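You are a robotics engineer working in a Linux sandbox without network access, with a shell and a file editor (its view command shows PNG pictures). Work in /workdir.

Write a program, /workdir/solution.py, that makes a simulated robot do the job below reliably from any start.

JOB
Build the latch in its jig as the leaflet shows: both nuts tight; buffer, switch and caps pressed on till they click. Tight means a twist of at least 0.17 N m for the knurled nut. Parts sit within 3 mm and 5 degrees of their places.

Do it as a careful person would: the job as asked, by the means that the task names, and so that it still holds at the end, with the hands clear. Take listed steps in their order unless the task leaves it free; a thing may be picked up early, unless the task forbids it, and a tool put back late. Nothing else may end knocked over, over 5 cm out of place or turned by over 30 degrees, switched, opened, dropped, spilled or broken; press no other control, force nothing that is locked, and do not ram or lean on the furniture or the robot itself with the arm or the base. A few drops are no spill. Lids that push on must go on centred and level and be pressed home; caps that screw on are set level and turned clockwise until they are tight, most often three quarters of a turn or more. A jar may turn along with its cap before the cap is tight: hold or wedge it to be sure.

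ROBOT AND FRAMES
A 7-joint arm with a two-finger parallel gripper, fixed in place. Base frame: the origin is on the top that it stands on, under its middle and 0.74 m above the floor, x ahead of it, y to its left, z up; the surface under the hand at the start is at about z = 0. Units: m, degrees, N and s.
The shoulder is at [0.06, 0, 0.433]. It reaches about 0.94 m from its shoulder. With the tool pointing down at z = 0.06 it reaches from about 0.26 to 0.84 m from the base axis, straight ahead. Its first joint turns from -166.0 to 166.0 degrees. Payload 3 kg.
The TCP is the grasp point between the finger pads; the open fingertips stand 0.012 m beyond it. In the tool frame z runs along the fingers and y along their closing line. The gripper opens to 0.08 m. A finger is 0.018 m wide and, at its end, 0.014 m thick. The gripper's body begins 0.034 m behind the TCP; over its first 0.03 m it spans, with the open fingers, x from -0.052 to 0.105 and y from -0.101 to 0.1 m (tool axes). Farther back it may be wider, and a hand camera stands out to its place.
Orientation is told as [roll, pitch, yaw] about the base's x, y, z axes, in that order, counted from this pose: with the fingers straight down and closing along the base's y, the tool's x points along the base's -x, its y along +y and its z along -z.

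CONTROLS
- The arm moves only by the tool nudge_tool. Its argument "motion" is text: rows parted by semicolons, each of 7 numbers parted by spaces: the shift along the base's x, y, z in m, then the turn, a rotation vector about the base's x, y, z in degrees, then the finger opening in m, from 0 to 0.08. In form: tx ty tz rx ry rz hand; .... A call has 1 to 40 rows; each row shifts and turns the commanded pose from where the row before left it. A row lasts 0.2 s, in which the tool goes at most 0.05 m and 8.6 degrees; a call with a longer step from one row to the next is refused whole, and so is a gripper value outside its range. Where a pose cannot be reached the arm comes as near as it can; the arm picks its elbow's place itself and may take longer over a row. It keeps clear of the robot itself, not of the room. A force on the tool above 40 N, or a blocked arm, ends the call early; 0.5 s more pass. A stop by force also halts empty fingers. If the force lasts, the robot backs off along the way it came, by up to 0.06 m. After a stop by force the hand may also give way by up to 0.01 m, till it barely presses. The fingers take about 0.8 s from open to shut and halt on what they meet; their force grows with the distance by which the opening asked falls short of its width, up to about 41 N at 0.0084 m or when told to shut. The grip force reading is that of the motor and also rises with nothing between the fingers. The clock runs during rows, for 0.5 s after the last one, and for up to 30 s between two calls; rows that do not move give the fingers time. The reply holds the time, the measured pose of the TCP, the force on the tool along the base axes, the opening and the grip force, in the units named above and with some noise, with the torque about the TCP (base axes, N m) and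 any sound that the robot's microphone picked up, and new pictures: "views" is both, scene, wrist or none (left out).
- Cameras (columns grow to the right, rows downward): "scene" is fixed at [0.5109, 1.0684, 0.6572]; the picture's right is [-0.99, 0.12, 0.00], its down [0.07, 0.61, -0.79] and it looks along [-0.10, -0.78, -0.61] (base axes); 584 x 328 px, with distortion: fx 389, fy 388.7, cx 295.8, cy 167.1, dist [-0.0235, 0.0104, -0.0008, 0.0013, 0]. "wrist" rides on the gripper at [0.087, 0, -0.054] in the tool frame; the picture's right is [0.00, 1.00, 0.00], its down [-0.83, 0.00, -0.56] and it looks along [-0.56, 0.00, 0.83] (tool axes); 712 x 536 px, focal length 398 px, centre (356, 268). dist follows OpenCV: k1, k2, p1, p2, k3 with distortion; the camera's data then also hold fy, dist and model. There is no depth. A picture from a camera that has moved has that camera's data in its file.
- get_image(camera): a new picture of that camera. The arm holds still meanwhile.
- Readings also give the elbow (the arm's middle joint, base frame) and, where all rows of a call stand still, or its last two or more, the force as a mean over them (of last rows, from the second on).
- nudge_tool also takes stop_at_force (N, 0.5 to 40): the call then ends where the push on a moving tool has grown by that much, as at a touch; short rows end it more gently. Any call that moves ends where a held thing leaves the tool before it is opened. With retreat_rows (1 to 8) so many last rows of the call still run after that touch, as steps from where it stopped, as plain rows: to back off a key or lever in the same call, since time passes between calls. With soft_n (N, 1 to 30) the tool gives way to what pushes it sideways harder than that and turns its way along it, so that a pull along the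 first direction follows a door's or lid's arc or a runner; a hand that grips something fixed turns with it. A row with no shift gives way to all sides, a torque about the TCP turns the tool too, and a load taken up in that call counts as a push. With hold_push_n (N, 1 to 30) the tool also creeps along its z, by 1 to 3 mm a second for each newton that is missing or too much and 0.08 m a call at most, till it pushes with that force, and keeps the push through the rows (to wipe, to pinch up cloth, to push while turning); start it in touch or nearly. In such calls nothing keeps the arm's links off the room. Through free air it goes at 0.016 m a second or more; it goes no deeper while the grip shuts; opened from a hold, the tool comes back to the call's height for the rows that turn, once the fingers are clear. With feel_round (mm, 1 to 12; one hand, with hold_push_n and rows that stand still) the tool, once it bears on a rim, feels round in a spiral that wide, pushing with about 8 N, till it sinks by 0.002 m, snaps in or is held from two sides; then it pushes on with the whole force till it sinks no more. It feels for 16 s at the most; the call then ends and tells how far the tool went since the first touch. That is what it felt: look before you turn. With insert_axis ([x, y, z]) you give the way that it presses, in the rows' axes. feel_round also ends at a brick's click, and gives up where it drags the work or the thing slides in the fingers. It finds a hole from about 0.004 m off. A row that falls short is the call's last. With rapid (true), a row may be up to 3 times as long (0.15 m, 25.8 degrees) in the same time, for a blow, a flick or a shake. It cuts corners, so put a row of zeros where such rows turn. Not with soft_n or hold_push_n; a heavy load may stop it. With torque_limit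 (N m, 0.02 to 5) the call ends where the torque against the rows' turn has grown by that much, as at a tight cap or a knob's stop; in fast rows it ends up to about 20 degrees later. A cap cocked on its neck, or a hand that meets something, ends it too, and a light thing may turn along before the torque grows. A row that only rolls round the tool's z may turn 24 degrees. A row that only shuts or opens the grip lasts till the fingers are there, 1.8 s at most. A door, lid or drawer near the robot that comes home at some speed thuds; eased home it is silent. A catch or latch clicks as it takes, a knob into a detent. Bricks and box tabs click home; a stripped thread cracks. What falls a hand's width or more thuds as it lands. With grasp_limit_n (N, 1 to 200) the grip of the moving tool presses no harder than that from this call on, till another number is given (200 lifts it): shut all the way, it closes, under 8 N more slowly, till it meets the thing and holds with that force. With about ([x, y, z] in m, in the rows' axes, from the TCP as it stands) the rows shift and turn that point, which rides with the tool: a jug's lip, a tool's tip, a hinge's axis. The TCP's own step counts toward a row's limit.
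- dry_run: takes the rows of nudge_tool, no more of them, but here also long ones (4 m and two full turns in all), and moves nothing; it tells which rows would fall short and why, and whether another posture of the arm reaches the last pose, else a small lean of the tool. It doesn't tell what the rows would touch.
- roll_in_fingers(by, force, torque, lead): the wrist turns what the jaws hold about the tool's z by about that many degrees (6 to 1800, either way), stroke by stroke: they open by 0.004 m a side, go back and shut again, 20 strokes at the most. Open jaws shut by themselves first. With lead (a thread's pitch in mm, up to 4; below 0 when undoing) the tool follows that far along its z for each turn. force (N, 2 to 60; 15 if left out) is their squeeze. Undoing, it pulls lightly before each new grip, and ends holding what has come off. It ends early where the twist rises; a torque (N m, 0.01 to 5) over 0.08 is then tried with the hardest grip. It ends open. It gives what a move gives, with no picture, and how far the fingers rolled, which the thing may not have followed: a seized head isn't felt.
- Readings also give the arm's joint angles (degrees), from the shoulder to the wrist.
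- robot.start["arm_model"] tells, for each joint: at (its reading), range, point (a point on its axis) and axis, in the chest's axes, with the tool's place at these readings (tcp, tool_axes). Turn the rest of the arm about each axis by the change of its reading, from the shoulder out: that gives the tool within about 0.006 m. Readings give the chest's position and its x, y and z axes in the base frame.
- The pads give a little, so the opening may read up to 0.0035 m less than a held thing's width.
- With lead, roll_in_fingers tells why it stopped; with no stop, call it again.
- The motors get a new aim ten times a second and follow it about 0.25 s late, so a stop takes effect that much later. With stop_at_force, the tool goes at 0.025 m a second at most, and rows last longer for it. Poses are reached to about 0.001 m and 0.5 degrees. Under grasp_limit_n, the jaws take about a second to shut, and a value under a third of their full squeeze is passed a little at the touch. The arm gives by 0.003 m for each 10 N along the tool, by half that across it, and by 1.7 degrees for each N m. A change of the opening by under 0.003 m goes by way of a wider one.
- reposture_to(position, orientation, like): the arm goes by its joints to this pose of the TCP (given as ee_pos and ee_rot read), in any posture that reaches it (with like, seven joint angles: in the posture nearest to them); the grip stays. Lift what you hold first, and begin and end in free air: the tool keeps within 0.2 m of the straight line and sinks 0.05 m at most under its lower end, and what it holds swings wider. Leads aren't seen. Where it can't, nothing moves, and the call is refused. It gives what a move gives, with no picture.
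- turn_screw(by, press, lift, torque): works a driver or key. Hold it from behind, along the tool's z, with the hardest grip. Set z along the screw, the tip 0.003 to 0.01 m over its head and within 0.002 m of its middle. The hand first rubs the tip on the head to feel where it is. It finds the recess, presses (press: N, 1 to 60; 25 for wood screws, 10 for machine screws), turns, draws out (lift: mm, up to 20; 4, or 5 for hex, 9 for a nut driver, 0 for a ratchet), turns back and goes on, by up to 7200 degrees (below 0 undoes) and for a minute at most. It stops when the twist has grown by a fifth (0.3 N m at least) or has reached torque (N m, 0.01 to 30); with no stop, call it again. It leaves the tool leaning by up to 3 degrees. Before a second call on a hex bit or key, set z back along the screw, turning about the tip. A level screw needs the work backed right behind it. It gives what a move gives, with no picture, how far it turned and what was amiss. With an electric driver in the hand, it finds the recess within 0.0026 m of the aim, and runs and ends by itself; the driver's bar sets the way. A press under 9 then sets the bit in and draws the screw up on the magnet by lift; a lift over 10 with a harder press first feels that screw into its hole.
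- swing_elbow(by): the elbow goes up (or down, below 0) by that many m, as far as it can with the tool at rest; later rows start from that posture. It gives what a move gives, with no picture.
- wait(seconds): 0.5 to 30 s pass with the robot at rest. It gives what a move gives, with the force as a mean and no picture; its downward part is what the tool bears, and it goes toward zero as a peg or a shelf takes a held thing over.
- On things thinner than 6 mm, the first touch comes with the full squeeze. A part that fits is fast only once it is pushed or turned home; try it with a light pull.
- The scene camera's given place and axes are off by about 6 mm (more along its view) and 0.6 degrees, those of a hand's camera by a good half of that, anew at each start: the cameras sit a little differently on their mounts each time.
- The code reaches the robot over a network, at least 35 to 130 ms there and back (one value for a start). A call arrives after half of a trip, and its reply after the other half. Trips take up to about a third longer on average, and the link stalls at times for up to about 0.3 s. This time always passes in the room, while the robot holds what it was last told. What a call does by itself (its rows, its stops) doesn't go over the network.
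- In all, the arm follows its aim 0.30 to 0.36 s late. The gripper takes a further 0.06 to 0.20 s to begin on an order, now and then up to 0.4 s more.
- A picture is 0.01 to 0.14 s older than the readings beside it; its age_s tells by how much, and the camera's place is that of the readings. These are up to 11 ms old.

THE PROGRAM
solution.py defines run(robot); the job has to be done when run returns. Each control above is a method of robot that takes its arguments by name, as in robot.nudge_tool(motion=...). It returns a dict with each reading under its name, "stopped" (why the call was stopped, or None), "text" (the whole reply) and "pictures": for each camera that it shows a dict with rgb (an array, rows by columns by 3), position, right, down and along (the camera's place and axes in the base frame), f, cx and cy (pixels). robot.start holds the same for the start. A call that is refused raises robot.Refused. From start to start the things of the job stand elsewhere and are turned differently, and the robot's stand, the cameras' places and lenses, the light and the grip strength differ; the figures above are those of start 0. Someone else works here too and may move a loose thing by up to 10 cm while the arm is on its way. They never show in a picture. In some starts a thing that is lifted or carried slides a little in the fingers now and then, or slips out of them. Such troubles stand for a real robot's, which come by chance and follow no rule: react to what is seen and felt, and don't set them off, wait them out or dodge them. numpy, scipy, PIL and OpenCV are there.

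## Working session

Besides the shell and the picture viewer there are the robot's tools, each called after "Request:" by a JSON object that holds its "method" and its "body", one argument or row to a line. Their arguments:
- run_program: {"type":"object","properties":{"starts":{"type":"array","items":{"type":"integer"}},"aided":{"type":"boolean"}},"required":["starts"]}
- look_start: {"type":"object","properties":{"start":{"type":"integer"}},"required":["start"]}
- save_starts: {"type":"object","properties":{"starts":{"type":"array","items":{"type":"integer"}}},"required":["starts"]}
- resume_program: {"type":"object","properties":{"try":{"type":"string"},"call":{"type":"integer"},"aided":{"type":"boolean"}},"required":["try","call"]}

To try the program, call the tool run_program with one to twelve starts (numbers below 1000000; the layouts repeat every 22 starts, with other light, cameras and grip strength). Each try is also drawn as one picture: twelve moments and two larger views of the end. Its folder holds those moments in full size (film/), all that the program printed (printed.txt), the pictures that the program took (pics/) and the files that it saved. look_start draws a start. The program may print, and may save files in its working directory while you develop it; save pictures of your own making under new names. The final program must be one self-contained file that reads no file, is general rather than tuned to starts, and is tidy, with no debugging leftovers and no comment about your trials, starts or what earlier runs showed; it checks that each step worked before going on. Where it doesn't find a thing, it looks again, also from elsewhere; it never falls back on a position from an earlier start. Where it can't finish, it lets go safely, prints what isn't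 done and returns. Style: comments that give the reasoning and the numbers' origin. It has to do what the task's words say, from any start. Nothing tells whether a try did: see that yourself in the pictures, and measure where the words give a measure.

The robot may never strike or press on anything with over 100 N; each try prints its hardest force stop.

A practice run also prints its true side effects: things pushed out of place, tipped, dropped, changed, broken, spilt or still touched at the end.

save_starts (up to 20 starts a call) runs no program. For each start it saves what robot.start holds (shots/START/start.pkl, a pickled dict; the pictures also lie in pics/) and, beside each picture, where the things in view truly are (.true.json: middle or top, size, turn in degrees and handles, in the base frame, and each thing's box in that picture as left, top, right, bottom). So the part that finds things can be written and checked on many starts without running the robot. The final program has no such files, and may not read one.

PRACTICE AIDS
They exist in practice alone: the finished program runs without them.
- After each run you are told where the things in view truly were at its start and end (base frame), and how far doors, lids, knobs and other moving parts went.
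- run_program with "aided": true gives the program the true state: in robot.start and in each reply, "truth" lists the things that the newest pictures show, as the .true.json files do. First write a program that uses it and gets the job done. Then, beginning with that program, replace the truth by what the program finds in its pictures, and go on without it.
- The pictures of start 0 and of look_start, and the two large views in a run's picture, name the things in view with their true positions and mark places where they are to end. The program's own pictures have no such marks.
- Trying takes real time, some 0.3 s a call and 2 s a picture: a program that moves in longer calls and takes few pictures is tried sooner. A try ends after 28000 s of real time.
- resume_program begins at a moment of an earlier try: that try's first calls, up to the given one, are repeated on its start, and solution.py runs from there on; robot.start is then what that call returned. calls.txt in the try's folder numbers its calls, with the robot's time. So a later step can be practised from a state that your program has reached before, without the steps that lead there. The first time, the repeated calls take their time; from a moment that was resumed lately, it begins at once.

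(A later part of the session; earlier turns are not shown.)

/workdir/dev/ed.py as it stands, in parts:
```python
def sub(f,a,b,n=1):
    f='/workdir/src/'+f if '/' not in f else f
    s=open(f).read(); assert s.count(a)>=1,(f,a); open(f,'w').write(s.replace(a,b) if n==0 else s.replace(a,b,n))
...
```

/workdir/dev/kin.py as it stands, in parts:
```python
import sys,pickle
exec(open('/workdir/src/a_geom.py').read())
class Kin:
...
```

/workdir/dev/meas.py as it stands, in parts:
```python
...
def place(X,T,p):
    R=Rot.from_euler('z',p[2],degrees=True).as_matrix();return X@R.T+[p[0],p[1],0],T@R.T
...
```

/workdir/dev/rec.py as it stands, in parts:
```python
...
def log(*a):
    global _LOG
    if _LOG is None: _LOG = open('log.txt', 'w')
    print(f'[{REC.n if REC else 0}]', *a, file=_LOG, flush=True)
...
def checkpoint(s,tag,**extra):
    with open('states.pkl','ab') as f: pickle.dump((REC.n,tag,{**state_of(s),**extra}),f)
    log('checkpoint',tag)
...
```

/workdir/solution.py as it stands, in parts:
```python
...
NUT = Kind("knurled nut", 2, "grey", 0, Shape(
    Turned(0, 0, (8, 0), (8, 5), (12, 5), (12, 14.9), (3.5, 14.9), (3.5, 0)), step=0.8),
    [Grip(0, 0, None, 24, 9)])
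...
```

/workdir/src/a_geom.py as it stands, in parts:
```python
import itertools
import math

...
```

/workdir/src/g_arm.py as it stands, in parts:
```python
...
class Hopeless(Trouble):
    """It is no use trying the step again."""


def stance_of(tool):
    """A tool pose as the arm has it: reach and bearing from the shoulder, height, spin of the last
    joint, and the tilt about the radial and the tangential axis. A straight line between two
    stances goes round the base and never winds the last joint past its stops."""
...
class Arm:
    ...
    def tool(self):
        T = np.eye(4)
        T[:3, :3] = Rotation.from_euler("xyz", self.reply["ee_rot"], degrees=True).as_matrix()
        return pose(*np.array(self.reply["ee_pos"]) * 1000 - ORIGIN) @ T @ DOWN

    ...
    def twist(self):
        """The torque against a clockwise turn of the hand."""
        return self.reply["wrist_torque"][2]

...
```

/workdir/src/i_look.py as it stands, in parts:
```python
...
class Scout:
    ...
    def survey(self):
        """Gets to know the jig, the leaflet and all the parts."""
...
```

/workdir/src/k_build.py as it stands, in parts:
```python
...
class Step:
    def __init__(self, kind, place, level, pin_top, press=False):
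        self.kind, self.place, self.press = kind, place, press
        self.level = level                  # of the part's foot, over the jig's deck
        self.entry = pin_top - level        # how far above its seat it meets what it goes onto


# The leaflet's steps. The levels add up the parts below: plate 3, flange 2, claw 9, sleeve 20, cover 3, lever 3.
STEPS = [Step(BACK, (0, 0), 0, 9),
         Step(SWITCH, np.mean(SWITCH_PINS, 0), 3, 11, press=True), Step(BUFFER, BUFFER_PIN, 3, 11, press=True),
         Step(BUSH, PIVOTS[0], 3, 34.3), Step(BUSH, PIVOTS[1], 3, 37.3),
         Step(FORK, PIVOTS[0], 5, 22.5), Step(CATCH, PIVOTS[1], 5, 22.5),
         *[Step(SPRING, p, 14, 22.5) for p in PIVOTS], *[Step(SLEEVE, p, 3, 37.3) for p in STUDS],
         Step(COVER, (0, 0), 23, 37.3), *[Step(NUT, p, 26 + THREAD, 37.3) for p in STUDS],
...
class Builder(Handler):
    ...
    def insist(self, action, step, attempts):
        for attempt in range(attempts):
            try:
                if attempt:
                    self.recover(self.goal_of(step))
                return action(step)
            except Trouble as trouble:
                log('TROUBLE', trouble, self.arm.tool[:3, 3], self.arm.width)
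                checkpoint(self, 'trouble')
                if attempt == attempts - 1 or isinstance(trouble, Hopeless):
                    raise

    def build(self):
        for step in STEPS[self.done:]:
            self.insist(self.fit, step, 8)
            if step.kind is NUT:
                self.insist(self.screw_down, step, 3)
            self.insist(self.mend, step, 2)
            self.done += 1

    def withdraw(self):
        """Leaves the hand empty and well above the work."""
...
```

```bash
cd /workdir; cat src/e_view.py src/f_find.py
```

```text
# ---------------------------------------------------------------------------------------------
# Pictures
# ---------------------------------------------------------------------------------------------

# Colours as (log R/G, log B/G) less the green bench's, which takes out the light and the camera's
# cast. They are the medians of the kit's parts under many lights; black counts as grey.
PALETTE = [("bench", 0.0, 0.0), ("grey", 0.19, 0.16), ("grey", 0.26, 0.05), ("brass", 0.31, -0.35),
           ("brass", 0.40, -0.75), ("orange", 0.90, -0.60), ("red", 1.0, 0.03), ("blue", -0.19, 0.62)]


def camera_pose(picture):
    T = np.eye(4)
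    T[:3, :3] = Rotation.from_matrix(np.array([picture[k] for k in ("right", "down", "along")]).T).as_matrix()
    T[:3, 3] = np.asarray(picture["position"]) * 1000 - ORIGIN
    return T


class Thing:
    """A part at a pose, with how well it matched the picture (0 to 1) and how closely it was seen (pixels a mm)."""

    def __init__(self, kind, at, score=1.0, detail=0.0):
        self.kind, self.at, self.score, self.detail = kind, at, score, detail

    @property
    def middle(self):
        return apply(self.at, self.kind.shape.middle)

    @property
    def corners(self):
        return apply(self.at, self.kind.shape.hull)

    @property
    def stands(self):
        """Whether it stands upright on the bench."""
        return lean_of(self.at) < 1 and abs(self.at[2, 3]) < 0.5

    @property
    def trust(self):
        return self.score * min(self.detail, 2.0) ** 0.5

    @property
    def certain(self):
        return self.score > 0.62 and self.detail > 0.85

    def overlaps(self, other):
        small, large = sorted((self, other), key=lambda thing: thing.kind.shape.radius)
        spots = np.vstack([apply(large.at, large.kind.shape.skin), large.middle])
        return np.linalg.norm((spots - small.middle)[:, :2], axis=1).min() < 6

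    def matches(self, other):
        """Whether this is the same place, within the error of a distant view."""
        turn = wrap(yaw_of(inv(self.at) @ other.at), self.kind.period) if self.kind.period else 0
        return np.linalg.norm(self.middle - other.middle) < 4 and abs(turn) < 6

    def sits_at(self, goal):
        """Whether it is at this pose, with something to spare of the job's 3 mm and 5 degrees."""
        off = inv(goal) @ self.at
        turn = wrap(yaw_of(off), self.kind.period) if self.kind.period else 0
        return np.linalg.norm(off[:3, 3]) < 2.2 and abs(turn) < 4 and lean_of(off) < 3


class View:
    """A picture and the pinhole camera that took it; for the wrist camera also the hand's pose and opening."""

    def __init__(self, picture, camera, tool=None, opening=WIDEST):
        self.camera, self.tool, self.opening = camera, tool, opening
        self.f, self.centre = picture["f"], np.array([picture["cx"], picture["cy"]])
        self.rgb = np.ascontiguousarray(picture["rgb"])
        if picture.get("dist") is not None:
            pinhole = np.array([[self.f, 0, self.centre[0]], [0, self.f, self.centre[1]], [0, 0, 1]])
            lens = pinhole.copy()
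            lens[1, 1] = picture.get("fy", self.f)
            self.rgb = cv2.undistort(self.rgb, lens, np.asarray(picture["dist"], float), None, pinhole)
        self.size = np.array(self.rgb.shape[1::-1])
        self.smooth = cv2.GaussianBlur(self.rgb.astype(np.float32), (0, 0), 0.7)
        self.blind = np.zeros(self.rgb.shape[:2], np.uint8)      # pixels that say nothing about the bench
        if tool is not None:
            for box in finger_boxes(opening):
                self.mask(apply(tool, corners_of(box + [[-1.5], [1.5]])))
        self.colours, self.light = {}, None

    @property
    def eye(self):
        return self.camera[:3, 3]

    def project(self, points):
        local = apply(inv(self.camera), points)
        return local[..., :2] / np.maximum(local[..., 2:], 5) * self.f + self.centre

    def scale(self, point):
        """Pixels to the millimetre at this point."""
        return self.f / max((point - self.eye) @ self.camera[:3, 2], 5)

    def inside(self, pixels, border=3):
        return ((pixels > border) & (pixels < self.size - 1 - border)).all(-1)

    def on_level(self, pixels, z):
        """Where these pixels' rays meet the level z."""
        pixels = np.asarray(pixels, float)
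        ray = np.concatenate([(pixels - self.centre) / self.f, np.ones_like(pixels[..., :1])], -1)
        ray = ray @ self.camera[:3, :3].T
        return self.eye + ray * (z - self.eye[2]) / np.minimum(ray[..., 2:], -0.02)

    def sample(self, image, pixels, mode=cv2.INTER_LINEAR):
        return cv2.remap(image, pixels.astype(np.float32), None, mode, borderMode=cv2.BORDER_REPLICATE)

    def mask(self, corners):
        """Blinds the view where the convex body with these corners shows."""
        local = apply(inv(self.camera), corners)
        front, back = local[local[:, 2] > 10], local[local[:, 2] <= 10]
        cuts = [a + (b - a) * (a[2] - 10) / (a[2] - b[2]) for a in front for b in back]
        if len(front):
            pixels = self.project(apply(self.camera, np.vstack([front] + cuts)))
            cv2.fillConvexPoly(self.blind, cv2.convexHull(np.rint(pixels).astype(np.int32)), 1)

    def silhouette(self, shape, at, corner=(0, 0), size=None, zoom=1.0):
        """The pixels that a thing covers, in a window of the picture (by default the whole)."""
        pixels = (self.project(apply(at, shape.vertices)) - corner + 0.5) * zoom - 0.5
        pixels = np.rint(np.clip(pixels, -1e4, 1e4) * 8).astype(np.int32)
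        image = np.zeros(tuple(self.size if size is None else size)[::-1], np.uint8)
        for face in shape.faces:
            cv2.fillPoly(image, [pixels[loop] for loop in face], 1, cv2.LINE_8, 3)
        return image

    def sort_colours(self, bench=None):
        """Sorts the pixels into the palette's colours. Returns the bench's colour, which is taken
        from the picture itself unless that shows too little of it."""
        logs = np.log(cv2.GaussianBlur(self.smooth, (0, 0), 0.5) + 4)
        tint = np.dstack([logs[..., 0] - logs[..., 1], logs[..., 2] - logs[..., 1], logs.mean(2)])
        green = tint[::3, ::3][self.blind[::3, ::3] == 0]
        if bench is None:
            green = green[(green[:, :2].sum(1) < -0.2) & (green[:, 0] < -0.04) & (green[:, 0] > -0.5)]
        else:
            green = green[np.linalg.norm(green[:, :2] - bench[:2], axis=1) < 0.1]
        if len(green) > 2000 or bench is None:
            bench = np.median(green, axis=0) if len(green) else np.zeros(3)
        tint -= bench.astype(np.float32)
        nearest = np.argmin([(tint[..., 0] - u) ** 2 + (tint[..., 1] - v) ** 2 for _, u, v in PALETTE], axis=0)
        for name in {name for name, _, _ in PALETTE}:
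            self.colours[name] = np.isin(nearest, [i for i, entry in enumerate(PALETTE) if entry[0] == name])
        self.light = tint[..., 2]
        return bench

    def edges_of(self, shape, at, screens):
        """Points and directions of the thing's edges that show, and which of them are outlines."""
        k, outline = shape.seen_edges(apply(inv(at), self.eye))
        points = apply(at, shape.points[k])
        seen = self.inside(self.project(points))
        if self.tool is not None:
            back = inv(self.tool)
            seen &= ~behind_boxes(apply(back, points), apply(back, self.eye), finger_boxes(self.opening))
        for other_shape, other_at in screens:
            back = inv(other_at)
            seen[seen] = ~other_shape.hides(apply(back, points[seen] + 0.8 * unit(self.eye - points[seen])),
                                            apply(back, self.eye))
        return k[seen], outline[seen]

    def directions(self, shape, at, k):
        """The way these edge samples run in the picture."""
        points = apply(at, shape.points[k])
        return unit(self.project(points + 0.1 * shape.tangent[k] @ at[:3, :3].T) - self.project(points))

    def gradients(self):
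        """For each pixel, the factors of xx, xy and yy that give the squared steepness across an edge running along (x, y)."""
        dx, dy = (cv2.Sobel(self.smooth, -1, *order, scale=0.125) for order in ((1, 0), (0, 1)))
        return np.dstack([(dy * dy).sum(2), -2 * (dx * dy).sum(2), (dx * dx).sum(2)])

    def edge_offsets(self, pixels, normals, reach):
        """Distance along each normal to the steepest change of colour within reach, and its steepness."""
        steps = np.arange(-reach - 1, reach + 1.01, 0.5)
        profile = self.sample(self.smooth, pixels[:, None] + normals[:, None] * steps[:, None])
        slope, steps = np.linalg.norm(profile[:, 2:] - profile[:, :-2], axis=2), steps[1:-1]
        k = np.argmax((slope * np.exp(-0.5 * (steps / reach) ** 2))[:, 1:-1], axis=1) + 1
        a, b, c = (slope[np.arange(len(k)), k + d] for d in (-1, 0, 1))
        return steps[k] + 0.5 * np.clip(0.5 * (a - c) / np.minimum(a - 2 * b + c, -1e-6), -1, 1), b

    def edge_scores(self, shape, at, poses, screens=()):
        """How well the thing's edges lie on the picture's (0 to 1) at each of many poses near this one."""
        k, _ = self.edges_of(shape, at, screens)
        if len(k) < 8:
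            return np.zeros(len(poses))
        k = k[::math.ceil(len(k) / 200)]
        along, tensor = self.directions(shape, at, k), self.gradients()
        across = np.c_[along[:, 0] ** 2, along[:, 0] * along[:, 1], along[:, 1] ** 2].astype(np.float32)
        scores = []
        for part in np.array_split(poses, math.ceil(len(poses) / 4000)):
            pixels = self.project(shape.points[k] @ part[:, :3, :3].transpose(0, 2, 1) + part[:, None, :3, 3])
            steepness = np.sqrt(np.maximum((self.sample(tensor, pixels) * across).sum(2), 0))
            scores.append((steepness / (steepness + 2 * Fit.STEEP)).mean(1))
        return np.concatenate(scores)


class Fit:
    """Moves a shape until its edges lie on the edges in the views (robust Gauss-Newton).

    slack is how far it may be expected to shift (mm) and turn (degrees) along the axes of `frame`;
    with mount_slack the camera's place on the hand is estimated along with it. Afterwards `at` is
    the pose and `support` the share of the visible outline that has an edge within a pixel."""
    STEEP = 5.0       # grey levels a pixel: above the cameras' grain

    def __init__(self, views, shape, at, slack, frame=None, reaches=(6, 4, 2.5, 2, 2), screens=(), mount_slack=None):
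        frame = pose(*apply(at, shape.middle)) if frame is None else frame
        local, cameras = inv(frame) @ at, [view.camera for view in views]
        prior = 1 / np.square(np.r_[slack, [0] * 6 if mount_slack is None else mount_slack] + 1e-4)
        state = np.zeros(12)
        self.at, self.mount, self.support, self.count = at, np.eye(4), 0.0, 0
        for reach in reaches:
            found = [self.measure(view, shape, frame, state, reach, screens) for view in views]
            slopes, offsets, steep, outline = (np.concatenate(column) for column in zip(*found))
            if steep.sum() < 8:
                self.support = 0.0
                return
            self.support, self.count = np.mean((steep & (np.abs(offsets) < 1))[outline]), outline.sum()
            slopes, offsets, step = slopes[steep], offsets[steep], np.zeros(12)
            for _ in range(4):
                # Neighbouring samples share their errors, hence the low weight of each.
                weight = 0.5 / (1 + ((offsets - slopes @ step) / max(0.4, reach / 3)) ** 2)
                step = np.linalg.solve(slopes.T @ (slopes * weight[:, None]) + np.diag(prior),
                                       slopes.T @ (offsets * weight) - prior * state)
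            state += step
            self.at = frame @ screw(state[:3], state[3:6]) @ local
            self.mount = screw(state[6:9], state[9:])
            for view, camera in zip(views, cameras):
                view.camera = camera @ self.mount

    def measure(self, view, shape, frame, state, reach, screens):
        k, outline = view.edges_of(shape, self.at, screens)
        if not len(k):
            return np.zeros((0, 12)), np.zeros(0), np.zeros(0, bool), np.zeros(0, bool)
        points = apply(self.at, shape.points[k])
        pixels = view.project(points)
        normals = view.directions(shape, self.at, k)[:, ::-1] * (1, -1)
        offsets, steepness = view.edge_offsets(pixels, normals, reach)
        seen = apply(inv(view.camera), points)
        gain = np.c_[normals, -(normals * seen[:, :2]).sum(1) / seen[:, 2]] * view.f / seen[:, 2:]
        framed = gain @ view.camera[:3, :3].T @ frame[:3, :3]
        lever = apply(inv(frame), points) - state[:3]
        slopes = np.hstack([framed, np.radians(np.cross(lever, framed)), -gain, -np.radians(np.cross(seen, gain))])
        return slopes, offsets, steepness > self.STEEP, outline
# ---------------------------------------------------------------------------------------------
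# Finding things
# ---------------------------------------------------------------------------------------------

FLAT = (10, 10, 0, 0, 0, 20)        # slack of a thing that stands on the bench
RIM = 3.0                           # width of the band round a silhouette that should be of another colour


def window(image, corner, size):
    shift = np.array([[1, 0, -corner[0]], [0, 1, -corner[1]]], float)
    return cv2.warpAffine(image.astype(np.float32), shift, tuple(int(n) for n in size), flags=cv2.INTER_NEAREST)


def spread(image, width):
    return cv2.dilate(image, cv2.getStructuringElement(cv2.MORPH_ELLIPSE, (2 * width + 1,) * 2))


def rim_of(body, width):
    return spread(body, width) - body


def agreement(view, shape, at, colour):
    """The share of a thing's silhouette that has this colour less the share of the rim round it that
    has it too, not counting blind pixels; and the share of the silhouette that is in sight."""
    width = max(2, round(RIM * view.scale(apply(at, shape.middle))))
    pixels = np.clip(view.project(apply(at, shape.vertices)), -view.size, 2 * view.size)
    corner = np.floor(pixels.min(0)).astype(int) - width - 1
    size = np.ceil(pixels.max(0)).astype(int) + width + 2 - corner
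    body = view.silhouette(shape, at, corner, size)
    seen, colour = window(1 - view.blind, corner, size), window(colour, corner, size)
    inner, outer = body * seen, rim_of(body, width) * seen
    return ((colour * inner).sum() / max(inner.sum(), 1) - (colour * outer).sum() / max(outer.sum(), 1),
            inner.sum() / max(body.sum(), 1))


def share_of(view, thing, colour):
    """The share of a thing's silhouette that has this colour, and the share that is in sight."""
    if not view.inside(view.project(thing.middle)) or view.scale(thing.middle) < 0.7:
        return 0.0, 0.0
    body = view.silhouette(thing.kind.shape, thing.at)
    seen = body > view.blind
    return (colour[seen].mean() if seen.any() else 0.0), seen.sum() / max(body.sum(), 1)


def find_jig(view):
    """The jig by its yellow label, or None. The label tells which side is the front."""
    best, best_score = None, 0.5
    _, labels = cv2.connectedComponents(view.colours["brass"].astype(np.uint8))
    for i in np.flatnonzero(np.bincount(labels.ravel())[1:] > 20) + 1:
        points = view.on_level(np.argwhere(labels == i)[:, ::-1], DECK)[:, :2]
        middle = points.mean(0)
        variances, axes = np.linalg.eigh(np.cov(points.T))
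        width, length = np.sqrt(12 * np.abs(variances))
        if not (60 < length < 120 and width < 35 and 250 < np.linalg.norm(middle) < 850):
            continue
        for way in (axes[:, 1], -axes[:, 1]):
            at = pose(*middle, 0, math.degrees(math.atan2(way[1], way[0]))) @ pose(0, -(LABEL[1] + LABEL[3]) / 2)
            scale = view.scale(at[:3, 3])
            # Its height is left free too, as the camera may be 15 mm nearer or farther than it is said to be.
            reaches = [max(2, round(r * scale)) for r in (10, 8, 5, 3, 2, 1)]
            at = Fit([view], JIG, at, (10, 10, 6, 0, 0, 20), reaches=reaches).at
            score = agreement(view, JIG, at, view.colours["grey"] | view.colours["brass"])[0]
            if score > best_score:
                best, best_score = pose(*view.on_level(view.project(at[:3, 3]), 0), yaw_of(at)), score
    return best


def find_leaflet(view, jig):
    """The leaflet behind the jig, or None: in a plan of the bench its lower edge is a line as long
    as the card, with pale paper behind it and bench before it and beyond its ends."""
    cell, half = 2.0, int(LEAFLET_WIDTH / 4)
    x, y = np.meshgrid(np.arange(-500, 500, cell), np.arange(60, 400, cell))
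    paper = (view.light > 0.15) & ~view.colours["bench"]
    contrast = (paper.astype(np.float32) - view.colours["bench"]) * (view.blind == 0)
    pattern = -np.ones((6, 2 * half + 24), np.float32)
    pattern[3:, 12:-12] = 1
    best, best_score = None, 0.55
    for yaw in np.arange(-24, 24.1, 1.0):
        frame = jig @ pose(yaw=yaw)
        pixels = view.project(apply(frame, np.dstack([x, y, 0 * x])))
        plan = view.sample(contrast, pixels) * view.inside(pixels)
        _, score, _, (i, j) = cv2.minMaxLoc(cv2.matchTemplate(plan.astype(np.float32), pattern, cv2.TM_CCORR))
        if score / pattern.size > best_score:
            best, best_score = frame @ pose(x[j, i] + (half + 11.5) * cell, y[j, i] + 2.5 * cell), score / pattern.size
    return best


def settle(view, kind, at, coarse=2.5, least_in_sight=0.5):
    """Fits a thing that stands within about `coarse` mm of this pose, and scores it by colour and edges."""
    scale = view.scale(apply(at, kind.shape.middle))
    reaches = [max(1.5, round(r * scale)) for r in (coarse, 0.7 * coarse, 0.4 * coarse, 0.5, 0.5)]
    fit = Fit([view], kind.shape, at, FLAT[:5] + (FLAT[5] if kind.period else 0,), reaches=reaches)
    colour, in_sight = agreement(view, kind.shape, fit.at, view.colours[kind.colour])
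    if in_sight < least_in_sight:
        return Thing(kind, fit.at, 0.0)
    score = (2 * colour + fit.support) / 3
    if kind.dark is not None:
        # Glare may lighten most of the black plate, but its darkest fifth stays far below the bench.
        light = view.light[view.silhouette(kind.shape, fit.at) > view.blind]
        score -= 0.15 * (len(light) == 0 or (np.percentile(light, 20) < -0.35) != kind.dark)
    return Thing(kind, fit.at, score, scale * in_sight ** 2)


def match_silhouette(view, kind, blob, corner, size):
    """Poses at which a kind's silhouette covers this blob well and leaves a rim free round it."""
    shape = kind.shape
    place = view.on_level(corner + size / 2, shape.middle[2])
    scale = view.scale(place)
    zoom = min(1.0, 22 / (shape.radius * scale))
    half = np.full(2, round((math.hypot(shape.radius, shape.middle[2]) * 1.3 + RIM) * scale))
    spare = half + 2
    seen, colour = (cv2.resize(window(image, corner - spare, size + 2 * spare), None, fx=zoom, fy=zoom,
                               interpolation=cv2.INTER_AREA) for image in (1 - view.blind, blob))
    origin = view.project(place) - half
    best = []
    for yaw in np.arange(0, max(kind.period, 1), 7.5):
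        at = pose(*place[:2], 0, yaw) @ pose(*-shape.middle[:2])
        body = view.silhouette(shape, at, origin, np.rint(2 * half * zoom).astype(int), zoom)
        rim = rim_of(body, max(1, round(RIM * scale * zoom)))
        # A blind pixel counts as half a match.
        weights = body / np.float32(body.sum() + 1) - rim / np.float32(rim.sum() + 1)
        scores = cv2.matchTemplate(colour + 0.5 * (1 - seen), weights.astype(np.float32), cv2.TM_CCORR)
        for _ in range(1 if kind.period else 2):
            _, score, _, peak = cv2.minMaxLoc(scores)
            middle = view.on_level(corner - spare + np.array(peak) / zoom + half, shape.middle[2])
            best.append((score, shifted(at, *(middle - place))))
            cv2.circle(scores, peak, round(1.4 * shape.radius * scale * zoom), -1, -1)
    best.sort(key=lambda entry: -entry[0])
    # The runner-up is tried as well: for a plate, that is the one turned about the other way.
    other = [entry for entry in best[1:] if not kind.period or abs(wrap(yaw_of(inv(best[0][1]) @ entry[1]), kind.period)) > 40]
    return [at for score, at in best[:1] + other[:1] if score > 0.3]


def find_things(view, kinds):
    """The things of these kinds that stand on the open bench in a view."""
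    candidates = []
    for colour in sorted({kind.colour for kind in kinds}):
        mask = cv2.morphologyEx((view.colours[colour] & (view.blind == 0)).astype(np.uint8), cv2.MORPH_OPEN, np.ones((2, 2)))
        count, _, boxes, middles = cv2.connectedComponentsWithStats(cv2.dilate(mask, np.ones((3, 3))))
        for i in range(1, count):
            scale = view.scale(view.on_level(middles[i], 5))
            extent, area = np.linalg.norm(boxes[i, 2:4]) / scale, boxes[i, 4] / scale ** 2
            for kind in kinds:
                if (kind.colour == colour and scale > 0.7 and extent > 1.2 * kind.shape.radius
                        and area > 0.3 * kind.shape.area):
                    candidates += [settle(view, kind, at) for at in
                                   match_silhouette(view, kind, view.colours[colour] & (view.blind == 0), boxes[i, :2], boxes[i, 2:4])]
    found, taken = [], np.zeros_like(view.blind)
    # Where two explanations overlap the better wins, and the larger if they are about as good.
    for thing in sorted(candidates, key=lambda thing: -thing.score - 0.002 * thing.kind.shape.radius):
        body = view.silhouette(thing.kind.shape, thing.at)
        if thing.score > 0.5 and (body & taken).sum() < 0.4 * body.sum():
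            found.append(thing)
            taken |= body
    return found
```

```bash
cd /workdir; cp -r src dev/src_030; cat > src/l_run.py <<'EOF'
# ---------------------------------------------------------------------------------------------
# The job
# ---------------------------------------------------------------------------------------------

def run(robot):
    builder = Builder(robot)
    try:
        builder.survey()
        builder.build()
    except SETBACKS as setback:
        print(f"Stopped: {setback}.")
    try:
        builder.withdraw()
    except SETBACKS as setback:
        print(f"The hand could not be taken clear: {setback}.")
    undone = [step.wording for step in STEPS[builder.done:]] + [f"press the {name} home again" for name in builder.unfastened]
    print(f"Not done: {'; '.join(undone)}." if undone else "The latch is built: both nuts are tight and all four clicks were heard.")
EOF
python3 - <<'EOF'
exec(open('dev/ed.py').read())
import inspect
print(open('dev/ed.py').read())
EOF
```

```text
def sub(f,a,b,n=1):
    f='/workdir/src/'+f if '/' not in f else f
    s=open(f).read(); assert s.count(a)>=1,(f,a); open(f,'w').write(s.replace(a,b) if n==0 else s.replace(a,b,n))
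def between(f,a,b,new):
    f='/workdir/src/'+f if '/' not in f else f
    s=open(f).read(); i=s.index(a); j=s.index(b,i) if b else len(s); open(f,'w').write(s[:i]+new+s[j:])
```

```bash
cd /workdir; python3 - <<'EOF'
exec(open('dev/ed.py').read())
sub('a_geom.py','import itertools\n','''"""Builds the latch in its jig as the leaflet shows.

The wrist camera is first calibrated on the jig, and the parts are then found by fitting models of
them to the colours and edges in its pictures. Each part is looked at again just before it is
gripped, measured in the fingers, lowered onto its pins by feel and checked in its place. The buffer,
the switch and the caps are pressed until they click, and the nuts are turned until the wrist reads
enough twist. A part that has been moved or has fallen is searched for, and stood up again if need be.
"""

import itertools
''')
sub('g_arm.py','''    """It is no use trying the step again."""
''','''    """It is no use trying the step again."""


# A picture that shows nothing of what is expected in it may also end a fit with a numerical error.
SETBACKS = (Trouble, ValueError, IndexError, cv2.error)
''')
sub('k_build.py','''        self.entry = pin_top - level        # how far above its seat it meets what it goes onto
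''','''        self.entry = pin_top - level        # how far above its seat it meets what it goes onto
        self.wording = f"{'press on' if press else 'screw down' if kind is NUT else 'put in'} the {kind.name}"
''')
sub('k_build.py','''            except Trouble as trouble:
                log('TROUBLE', trouble, self.arm.tool[:3, 3], self.arm.width)
                checkpoint(self, 'trouble')
                if attempt == attempts - 1 or isinstance(trouble, Hopeless):''','''            except SETBACKS as setback:
                log('TROUBLE', setback, self.arm.tool[:3, 3], self.arm.width, '' if isinstance(setback, Trouble) else 'CRASH ' + traceback.format_exc())
                checkpoint(self, 'trouble')
                if attempt == attempts - 1 or isinstance(setback, Hopeless):''')
EOF
cat > clean.sh <<'EOF'
#!/bin/bash
cd /workdir
python3 - <<'PY'
import glob,re
parts=[open(f).read().strip('\n') for f in sorted(glob.glob('src/*.py'))]
text='\n\n\n'.join(parts)+'\n'
text=''.join(l for l in text.splitlines(True) if not re.match(r'\s*(log|log_call|checkpoint)\(',l))
open('solution.py','w').write(text)
PY
python3 -m py_compile solution.py && wc -l solution.py
grep -nE "log\(|checkpoint|traceback|open\(|pickle|\bstarts? [0-9]|trial" solution.py
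EOF
chmod +x clean.sh; ./clean.sh; python3 -m pyflakes solution.py 2>&1 | head; awk 'length>140' solution.py | wc -l;  awk 'length>120' solution.py | wc -l; ./build.sh dev/rec.py dev/main_mech.py
```

```text
2150 solution.py
539:        logs = np.log(cv2.GaussianBlur(self.smooth, (0, 0), 0.5) + 4)
python3.13: No module named pyflakes
0
30
2253 solution.py
```

Request:
{"method": "run_program", "body": {
  "starts": [46,56,57,58,59,60,61,62]
}}

```text
start 46: the program ran to its end; ended at 701 s after 269 calls; force stops 0; side effects: none; picture: runs/031_start46/film.png
truly, at the start (base frame, m): back plate middle [0.793, 0.396, 0.019], turned 132.0 degrees; forked claw middle [0.15, 0.23, 0.005], turned 23.0 degrees; pawl middle [0.179, -0.083, 0.014], turned -67.0 degrees; flanged bush middle [0.486, 0.4, 0.01], turned -152.0 degrees; coil spring middle [0.27, 0.162, 0.004], turned -96.0 degrees; spacer sleeve middle [0.394, 0.118, 0.01], turned 129.0 degrees; flanged bush middle [0.703, 0.336, 0.01], turned -148.0 degrees; coil spring middle [0.344, 0.126, 0.004], turned -130.0 degrees; spacer sleeve middle [0.46, 0.338, 0.01], turned 97.0 degrees; cover plate middle [0.406, 0.007, 0.01], turned 61.0 degrees; release lever middle [0.379, -0.152, 0.011], turned 14.0 degrees; rubber buffer middle [0.341, 0.322, 0.008], turned -168.0 degrees; sensor switch middle [0.533, 0.492, 0.008], turned -115.0 degrees; knurled nut middle [0.368, 0.268, 0.008], turned -3.0 degrees; push cap middle [0.643, 0.238, 0.007], turned 138.0 degrees; knurled nut middle [0.284, 0.276, 0.008], turned -80.0 degrees
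truly, at the end (base frame, m): back plate middle [0.481, 0.226, 0.039], turned -135.0 degrees; forked claw middle [0.093, 0.21, 0.005], turned 52.0 degrees; pawl middle [0.179, -0.083, 0.014], turned -67.0 degrees; flanged bush middle [0.502, 0.245, 0.033], turned -23.0 degrees; coil spring middle [0.27, 0.162, 0.004], turned -96.0 degrees; spacer sleeve middle [0.394, 0.118, 0.01], turned 129.0 degrees; flanged bush middle [0.464, 0.201, 0.033], turned -127.0 degrees; coil spring middle [0.344, 0.126, 0.004], turned -130.0 degrees; spacer sleeve middle [0.46, 0.338, 0.01], turned 97.0 degrees; cover plate middle [0.406, 0.007, 0.01], turned 61.0 degrees; rubber buffer middle [0.496, 0.217, 0.031], turned -122.0 degrees; sensor switch middle [0.508, 0.278, 0.031], turned -135.0 degrees; knurled nut middle [0.368, 0.268, 0.008], turned -3.0 degrees; push cap middle [0.643, 0.238, 0.007], turned 138.0 degrees; knurled nut middle [0.284, 0.276, 0.008], turned -80.0 degrees; push cap middle [0.316, 0.051, 0.007], turned -92.0 degrees
gave up the forked claw cannot be reached

start 56: the program ran to its end; ended at 1410 s after 837 calls; force stops 0; side effects: none; picture: runs/031_start56/film.png
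truly, at the start (base frame, m): back plate middle [0.551, 0.529, 0.019], turned 169.0 degrees; forked claw middle [0.312, 0.323, 0.005], turned 31.0 degrees; pawl middle [0.407, 0.351, 0.014], turned 60.0 degrees; flanged bush middle [0.613, 0.083, 0.01], turned 15.0 degrees; coil spring middle [0.669, 0.127, 0.004], turned 40.0 degrees; spacer sleeve middle [0.544, 0.322, 0.01], turned 27.0 degrees; flanged bush middle [0.614, 0.189, 0.01], turned -21.0 degrees; coil spring middle [0.284, -0.063, 0.004], turned -8.0 degrees; spacer sleeve middle [0.774, 0.325, 0.01], turned -100.0 degrees; cover plate middle [0.439, 0.071, 0.01], turned 148.0 degrees; release lever middle [0.215, 0.169, 0.011], turned -79.0 degrees; rubber buffer middle [0.528, 0.374, 0.008], turned -2.0 degrees; sensor switch middle [0.518, 0.29, 0.008], turned -159.0 degrees; knurled nut middle [0.588, 0.049, 0.008], turned -132.0 degrees; push cap middle [0.578, 0.108, 0.007], turned 58.0 degrees; knurled nut middle [0.362, -0.197, 0.008], turned 32.0 degrees
truly, at the end (base frame, m): back plate middle [0.552, 0.226, 0.039], turned -135.0 degrees; forked claw middle [0.559, 0.242, 0.029], turned -135.0 degrees; pawl middle [0.534, 0.207, 0.039], turned -136.0 degrees; cover plate middle [0.551, 0.226, 0.053], turned -135.0 degrees; release lever middle [0.535, 0.19, 0.056], turned -135.0 degrees; sensor switch middle [0.579, 0.277, 0.031], turned -135.0 degrees; knurled nut middle [0.5, 0.193, 0.053], turned -140.0 degrees; push cap middle [0.534, 0.201, 0.057], turned 32.0 degrees; knurled nut middle [0.601, 0.262, 0.053], turned 59.0 degrees; push cap middle [0.573, 0.244, 0.054], turned -174.0 degrees; leaflet middle [0.774, 0.021, 0.133], turned -136.0 degrees

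start 57: the program ran to its end; ended at 1145 s after 620 calls; force stops 0; side effects: none; picture: runs/031_start57/film.png
truly, at the start (base frame, m): back plate middle [0.248, 0.321, 0.019], turned 152.0 degrees; forked claw middle [0.649, 0.124, 0.005], turned -162.0 degrees; pawl middle [0.866, 0.231, 0.014], turned -27.0 degrees; flanged bush middle [0.337, 0.133, 0.01], turned -35.0 degrees; coil spring middle [0.472, 0.327, 0.004], turned -75.0 degrees; spacer sleeve middle [0.137, 0.22, 0.01], turned -154.0 degrees; flanged bush middle [0.296, 0.168, 0.01], turned -90.0 degrees; coil spring middle [0.572, 0.319, 0.004], turned -40.0 degrees; spacer sleeve middle [0.389, 0.053, 0.01], turned -7.0 degrees; cover plate middle [0.697, 0.267, 0.01], turned -17.0 degrees; release lever middle [0.855, 0.144, 0.011], turned -94.0 degrees; rubber buffer middle [0.287, 0.214, 0.008], turned 102.0 degrees; sensor switch middle [0.365, 0.337, 0.008], turned -55.0 degrees; knurled nut middle [0.816, 0.065, 0.008], turned 157.0 degrees; push cap middle [0.743, 0.1, 0.007], turned 34.0 degrees; knurled nut middle [0.534, 0.042, 0.008], turned -32.0 degrees
truly, at the end (base frame, m): back plate middle [0.45, 0.229, 0.039], turned 0.0 degrees; forked claw middle [0.434, 0.224, 0.029], turned 1.0 degrees; pawl middle [0.476, 0.23, 0.039], turned 0.0 degrees; cover plate middle [0.45, 0.229, 0.053], turned 0.0 degrees; release lever middle [0.487, 0.243, 0.056], turned -1.0 degrees; knurled nut middle [0.389, 0.238, 0.053], turned 164.0 degrees; push cap middle [0.48, 0.235, 0.057], turned 34.0 degrees; knurled nut middle [0.51, 0.216, 0.053], turned -39.0 degrees; push cap middle [0.422, 0.231, 0.054], turned 35.0 degrees; leaflet middle [0.479, 0.549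, 0.133], turned 7.0 degrees

start 58: the program ran to its end; ended at 1002 s after 1091 calls; force stops 0; side effects: none; picture: runs/031_start58/film.png
truly, at the start (base frame, m): back plate middle [0.288, 0.321, 0.019], turned 17.0 degrees; forked claw middle [0.517, 0.074, 0.005], turned -71.0 degrees; pawl middle [0.711, 0.054, 0.014], turned 27.0 degrees; flanged bush middle [0.302, 0.178, 0.01], turned -127.0 degrees; coil spring middle [0.629, 0.198, 0.004], turned 73.0 degrees; spacer sleeve middle [0.448, 0.133, 0.01], turned 73.0 degrees; flanged bush middle [0.392, 0.102, 0.01], turned 141.0 degrees; coil spring middle [0.4, 0.182, 0.004], turned -145.0 degrees; spacer sleeve middle [0.559, 0.165, 0.01], turned 98.0 degrees; cover plate middle [0.721, 0.326, 0.01], turned -22.0 degrees; release lever middle [0.763, 0.166, 0.011], turned -69.0 degrees; rubber buffer middle [0.26, 0.035, 0.008], turned -77.0 degrees; sensor switch middle [0.563, 0.363, 0.008], turned -140.0 degrees; knurled nut middle [0.6, 0.078, 0.008], turned -154.0 degrees; push cap middle [0.691, 0.16, 0.007], turned 115.0 degrees; knurled nut middle [0.862, 0.249, 0.008], turned 174.0 degrees
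truly, at the end (base frame, m): back plate middle [0.5, 0.28, 0.039], turned 0.0 degrees; forked claw middle [0.484, 0.274, 0.029], turned 0.0 degrees; pawl middle [0.526, 0.281, 0.039], turned 1.0 degrees; cover plate middle [0.5, 0.28, 0.053], turned -1.0 degrees; release lever middle [0.763, 0.166, 0.011], turned -69.0 degrees; knurled nut middle [0.6, 0.078, 0.008], turned -154.0 degrees; push cap middle [0.691, 0.16, 0.007], turned 115.0 degrees; knurled nut middle [0.439, 0.289, 0.053], turned 164.0 degrees; push cap middle [0.471, 0.188, 0.007], turned -141.0 degrees; leaflet middle [0.4, 0.584, 0.133], turned 15.0 degrees
gave up the knurled nut cannot be reached

start 59: the program ran to its end; ended at 1096 s after 572 calls; force stops 0; side effects: none; picture: runs/031_start59/film.png
truly, at the start (base frame, m): back plate middle [0.71, 0.406, 0.019], turned -130.0 degrees; forked claw middle [0.272, 0.221, 0.005], turned 119.0 degrees; pawl middle [0.275, 0.419, 0.014], turned -81.0 degrees; flanged bush middle [0.635, 0.588, 0.01], turned -159.0 degrees; coil spring middle [0.347, 0.438, 0.004], turned -138.0 degrees; spacer sleeve middle [0.558, 0.253, 0.01], turned 10.0 degrees; flanged bush middle [0.59, 0.392, 0.01], turned -158.0 degrees; coil spring middle [0.208, 0.102, 0.004], turned 57.0 degrees; spacer sleeve middle [0.771, 0.311, 0.01], turned 49.0 degrees; cover plate middle [0.353, 0.136, 0.01], turned -95.0 degrees; release lever middle [0.181, 0.269, 0.011], turned -106.0 degrees; rubber buffer middle [0.4, 0.41, 0.008], turned -126.0 degrees; sensor switch middle [0.601, 0.474, 0.008], turned 64.0 degrees; knurled nut middle [0.238, 0.05, 0.008], turned -109.0 degrees; push cap middle [0.633, 0.299, 0.007], turned 100.0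 degrees; knurled nut middle [0.323, -0.026, 0.008], turned 64.0 degrees
truly, at the end (base frame, m): back plate middle [0.481, 0.297, 0.039], turned -135.0 degrees; forked claw middle [0.488, 0.312, 0.029], turned -136.0 degrees; pawl middle [0.464, 0.278, 0.039], turned -135.0 degrees; cover plate middle [0.481, 0.297, 0.053], turned -135.0 degrees; release lever middle [0.465, 0.262, 0.056], turned -134.0 degrees; sensor switch middle [0.508, 0.348, 0.031], turned 45.0 degrees; knurled nut middle [0.429, 0.263, 0.053], turned -155.0 degrees; push cap middle [0.502, 0.315, 0.054], turned 75.0 degrees; knurled nut middle [0.53, 0.334, 0.053], turned 75.0 degrees; push cap middle [0.464, 0.271, 0.057], turned 88.0 degrees; leaflet middle [0.612, 0.003, 0.133], turned -132.0 degrees

start 60: the program ran to its end; ended at 1255 s after 660 calls; force stops 0; side effects: none; picture: runs/031_start60/film.png
truly, at the start (base frame, m): back plate middle [0.193, 0.105, 0.019], turned 140.0 degrees; forked claw middle [0.371, -0.367, 0.005], turned 146.0 degrees; pawl middle [0.556, -0.204, 0.014], turned -16.0 degrees; flanged bush middle [0.429, 0.057, 0.01], turned 23.0 degrees; coil spring middle [0.308, 0.041, 0.004], turned -105.0 degrees; spacer sleeve middle [0.463, 0.017, 0.01], turned 46.0 degrees; flanged bush middle [0.496, -0.013, 0.01], turned 140.0 degrees; coil spring middle [0.236, -0.147, 0.004], turned 123.0 degrees; spacer sleeve middle [0.281, -0.091, 0.01], turned 31.0 degrees; cover plate middle [0.542, -0.454, 0.01], turned 81.0 degrees; release lever middle [0.644, -0.248, 0.011], turned 166.0 degrees; rubber buffer middle [0.32, 0.119, 0.008], turned 74.0 degrees; sensor switch middle [0.535, -0.081, 0.008], turned 76.0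 degrees; knurled nut middle [0.6, -0.115, 0.008], turned 138.0 degrees; push cap middle [0.338, -0.218, 0.007], turned -171.0 degrees; knurled nut middle [0.78, -0.407, 0.008], turned 116.0 degrees
truly, at the end (base frame, m): back plate middle [0.41, -0.085, 0.039], turned -45.0 degrees; forked claw middle [0.395, -0.077, 0.029], turned -44.0 degrees; pawl middle [0.429, -0.102, 0.039], turned -46.0 degrees; cover plate middle [0.41, -0.085, 0.053], turned -45.0 degrees; release lever middle [0.446, -0.1, 0.056], turned -45.0 degrees; knurled nut middle [0.374, -0.035, 0.053], turned 115.0 degrees; push cap middle [0.436, -0.101, 0.057], turned -177.0 degrees; knurled nut middle [0.444, -0.136, 0.053], turned 105.0 degrees; push cap middle [0.392, -0.063, 0.054], turned -68.0 degrees; leaflet middle [0.661, 0.079, 0.133], turned -34.0 degrees

start 61: the program ran to its end; ended at 1212 s after 604 calls; force stops 0; side effects: none; picture: runs/031_start61/film.png
truly, at the start (base frame, m): back plate middle [0.444, 0.365, 0.019], turned 41.0 degrees; forked claw middle [0.483, -0.095, 0.005], turned 31.0 degrees; pawl middle [0.258, -0.074, 0.014], turned 177.0 degrees; flanged bush middle [0.687, 0.4, 0.01], turned -169.0 degrees; coil spring middle [0.389, 0.248, 0.004], turned 156.0 degrees; spacer sleeve middle [0.749, 0.421, 0.01], turned 17.0 degrees; flanged bush middle [0.583, 0.102, 0.01], turned -62.0 degrees; coil spring middle [0.278, 0.16, 0.004], turned -46.0 degrees; spacer sleeve middle [0.713, 0.294, 0.01], turned 44.0 degrees; cover plate middle [0.358, 0.086, 0.01], turned 98.0 degrees; release lever middle [0.21, 0.208, 0.011], turned 132.0 degrees; rubber buffer middle [0.323, 0.237, 0.008], turned 166.0 degrees;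 sensor switch middle [0.603, 0.505, 0.008], turned -24.0 degrees; knurled nut middle [0.398, -0.065, 0.008], turned 110.0 degrees; push cap middle [0.711, 0.347, 0.007], turned 67.0 degrees; knurled nut middle [0.319, -0.131, 0.008], turned 123.0 degrees
truly, at the end (base frame, m): back plate middle [0.551, 0.226, 0.039], turned -135.0 degrees; forked claw middle [0.558, 0.242, 0.029], turned -135.0 degrees; pawl middle [0.534, 0.207, 0.039], turned -135.0 degrees; cover plate middle [0.552, 0.227, 0.053], turned -135.0 degrees; release lever middle [0.535, 0.191, 0.056], turned -135.0 degrees; knurled nut middle [0.5, 0.193, 0.053], turned 120.0 degrees; push cap middle [0.534, 0.201, 0.057], turned 46.0 degrees; knurled nut middle [0.601, 0.263, 0.053], turned -179.0 degrees; push cap middle [0.573, 0.245, 0.054], turned 106.0 degrees; leaflet middle [0.799, 0.029, 0.133], turned -147.0 degrees

start 62: the program ran to its end; ended at 1292 s after 680 calls; force stops 0; side effects: none; picture: runs/031_start62/film.png
truly, at the start (base frame, m): back plate middle [0.834, 0.341, 0.019], turned 131.0 degrees; forked claw middle [0.363, 0.046, 0.005], turned -11.0 degrees; pawl middle [0.208, -0.121, 0.014], turned -46.0 degrees; flanged bush middle [0.322, 0.339, 0.01], turned -115.0 degrees; coil spring middle [0.352, 0.294, 0.004], turned 55.0 degrees; spacer sleeve middle [0.585, 0.345, 0.01], turned -58.0 degrees; flanged bush middle [0.411, 0.399, 0.01], turned -51.0 degrees; coil spring middle [0.195, 0.114, 0.004], turned -114.0 degrees; spacer sleeve middle [0.466, 0.361, 0.01], turned 41.0 degrees; cover plate middle [0.394, -0.148, 0.01], turned -92.0 degrees; release lever middle [0.245, 0.311, 0.011], turned 59.0 degrees; rubber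 buffer middle [0.597, 0.137, 0.008], turned -52.0 degrees; sensor switch middle [0.554, 0.134, 0.008], turned 128.0 degrees; knurled nut middle [0.2, 0.02, 0.008], turned 80.0 degrees; push cap middle [0.656, 0.329, 0.007], turned 24.0 degrees; knurled nut middle [0.471, 0.084, 0.008], turned 147.0 degrees
truly, at the end (base frame, m): back plate middle [0.481, 0.226, 0.039], turned -135.0 degrees; forked claw middle [0.488, 0.242, 0.029], turned -135.0 degrees; pawl middle [0.464, 0.207, 0.039], turned -134.0 degrees; spacer sleeve middle [0.531, 0.263, 0.033], turned -58.0 degrees; cover plate middle [0.481, 0.226, 0.053], turned -136.0 degrees; release lever middle [0.465, 0.191, 0.056], turned -135.0 degrees; sensor switch middle [0.509, 0.278, 0.031], turned -136.0 degrees; knurled nut middle [0.429, 0.193, 0.053], turned 30.0 degrees; push cap middle [0.502, 0.244, 0.054], turned 3.0 degrees; knurled nut middle [0.531, 0.263, 0.053], turned 136.0 degrees; push cap middle [0.464, 0.201, 0.057], turned 23.0 degrees; leaflet middle [0.715, 0.023, 0.133], turned -142.0 degrees
```

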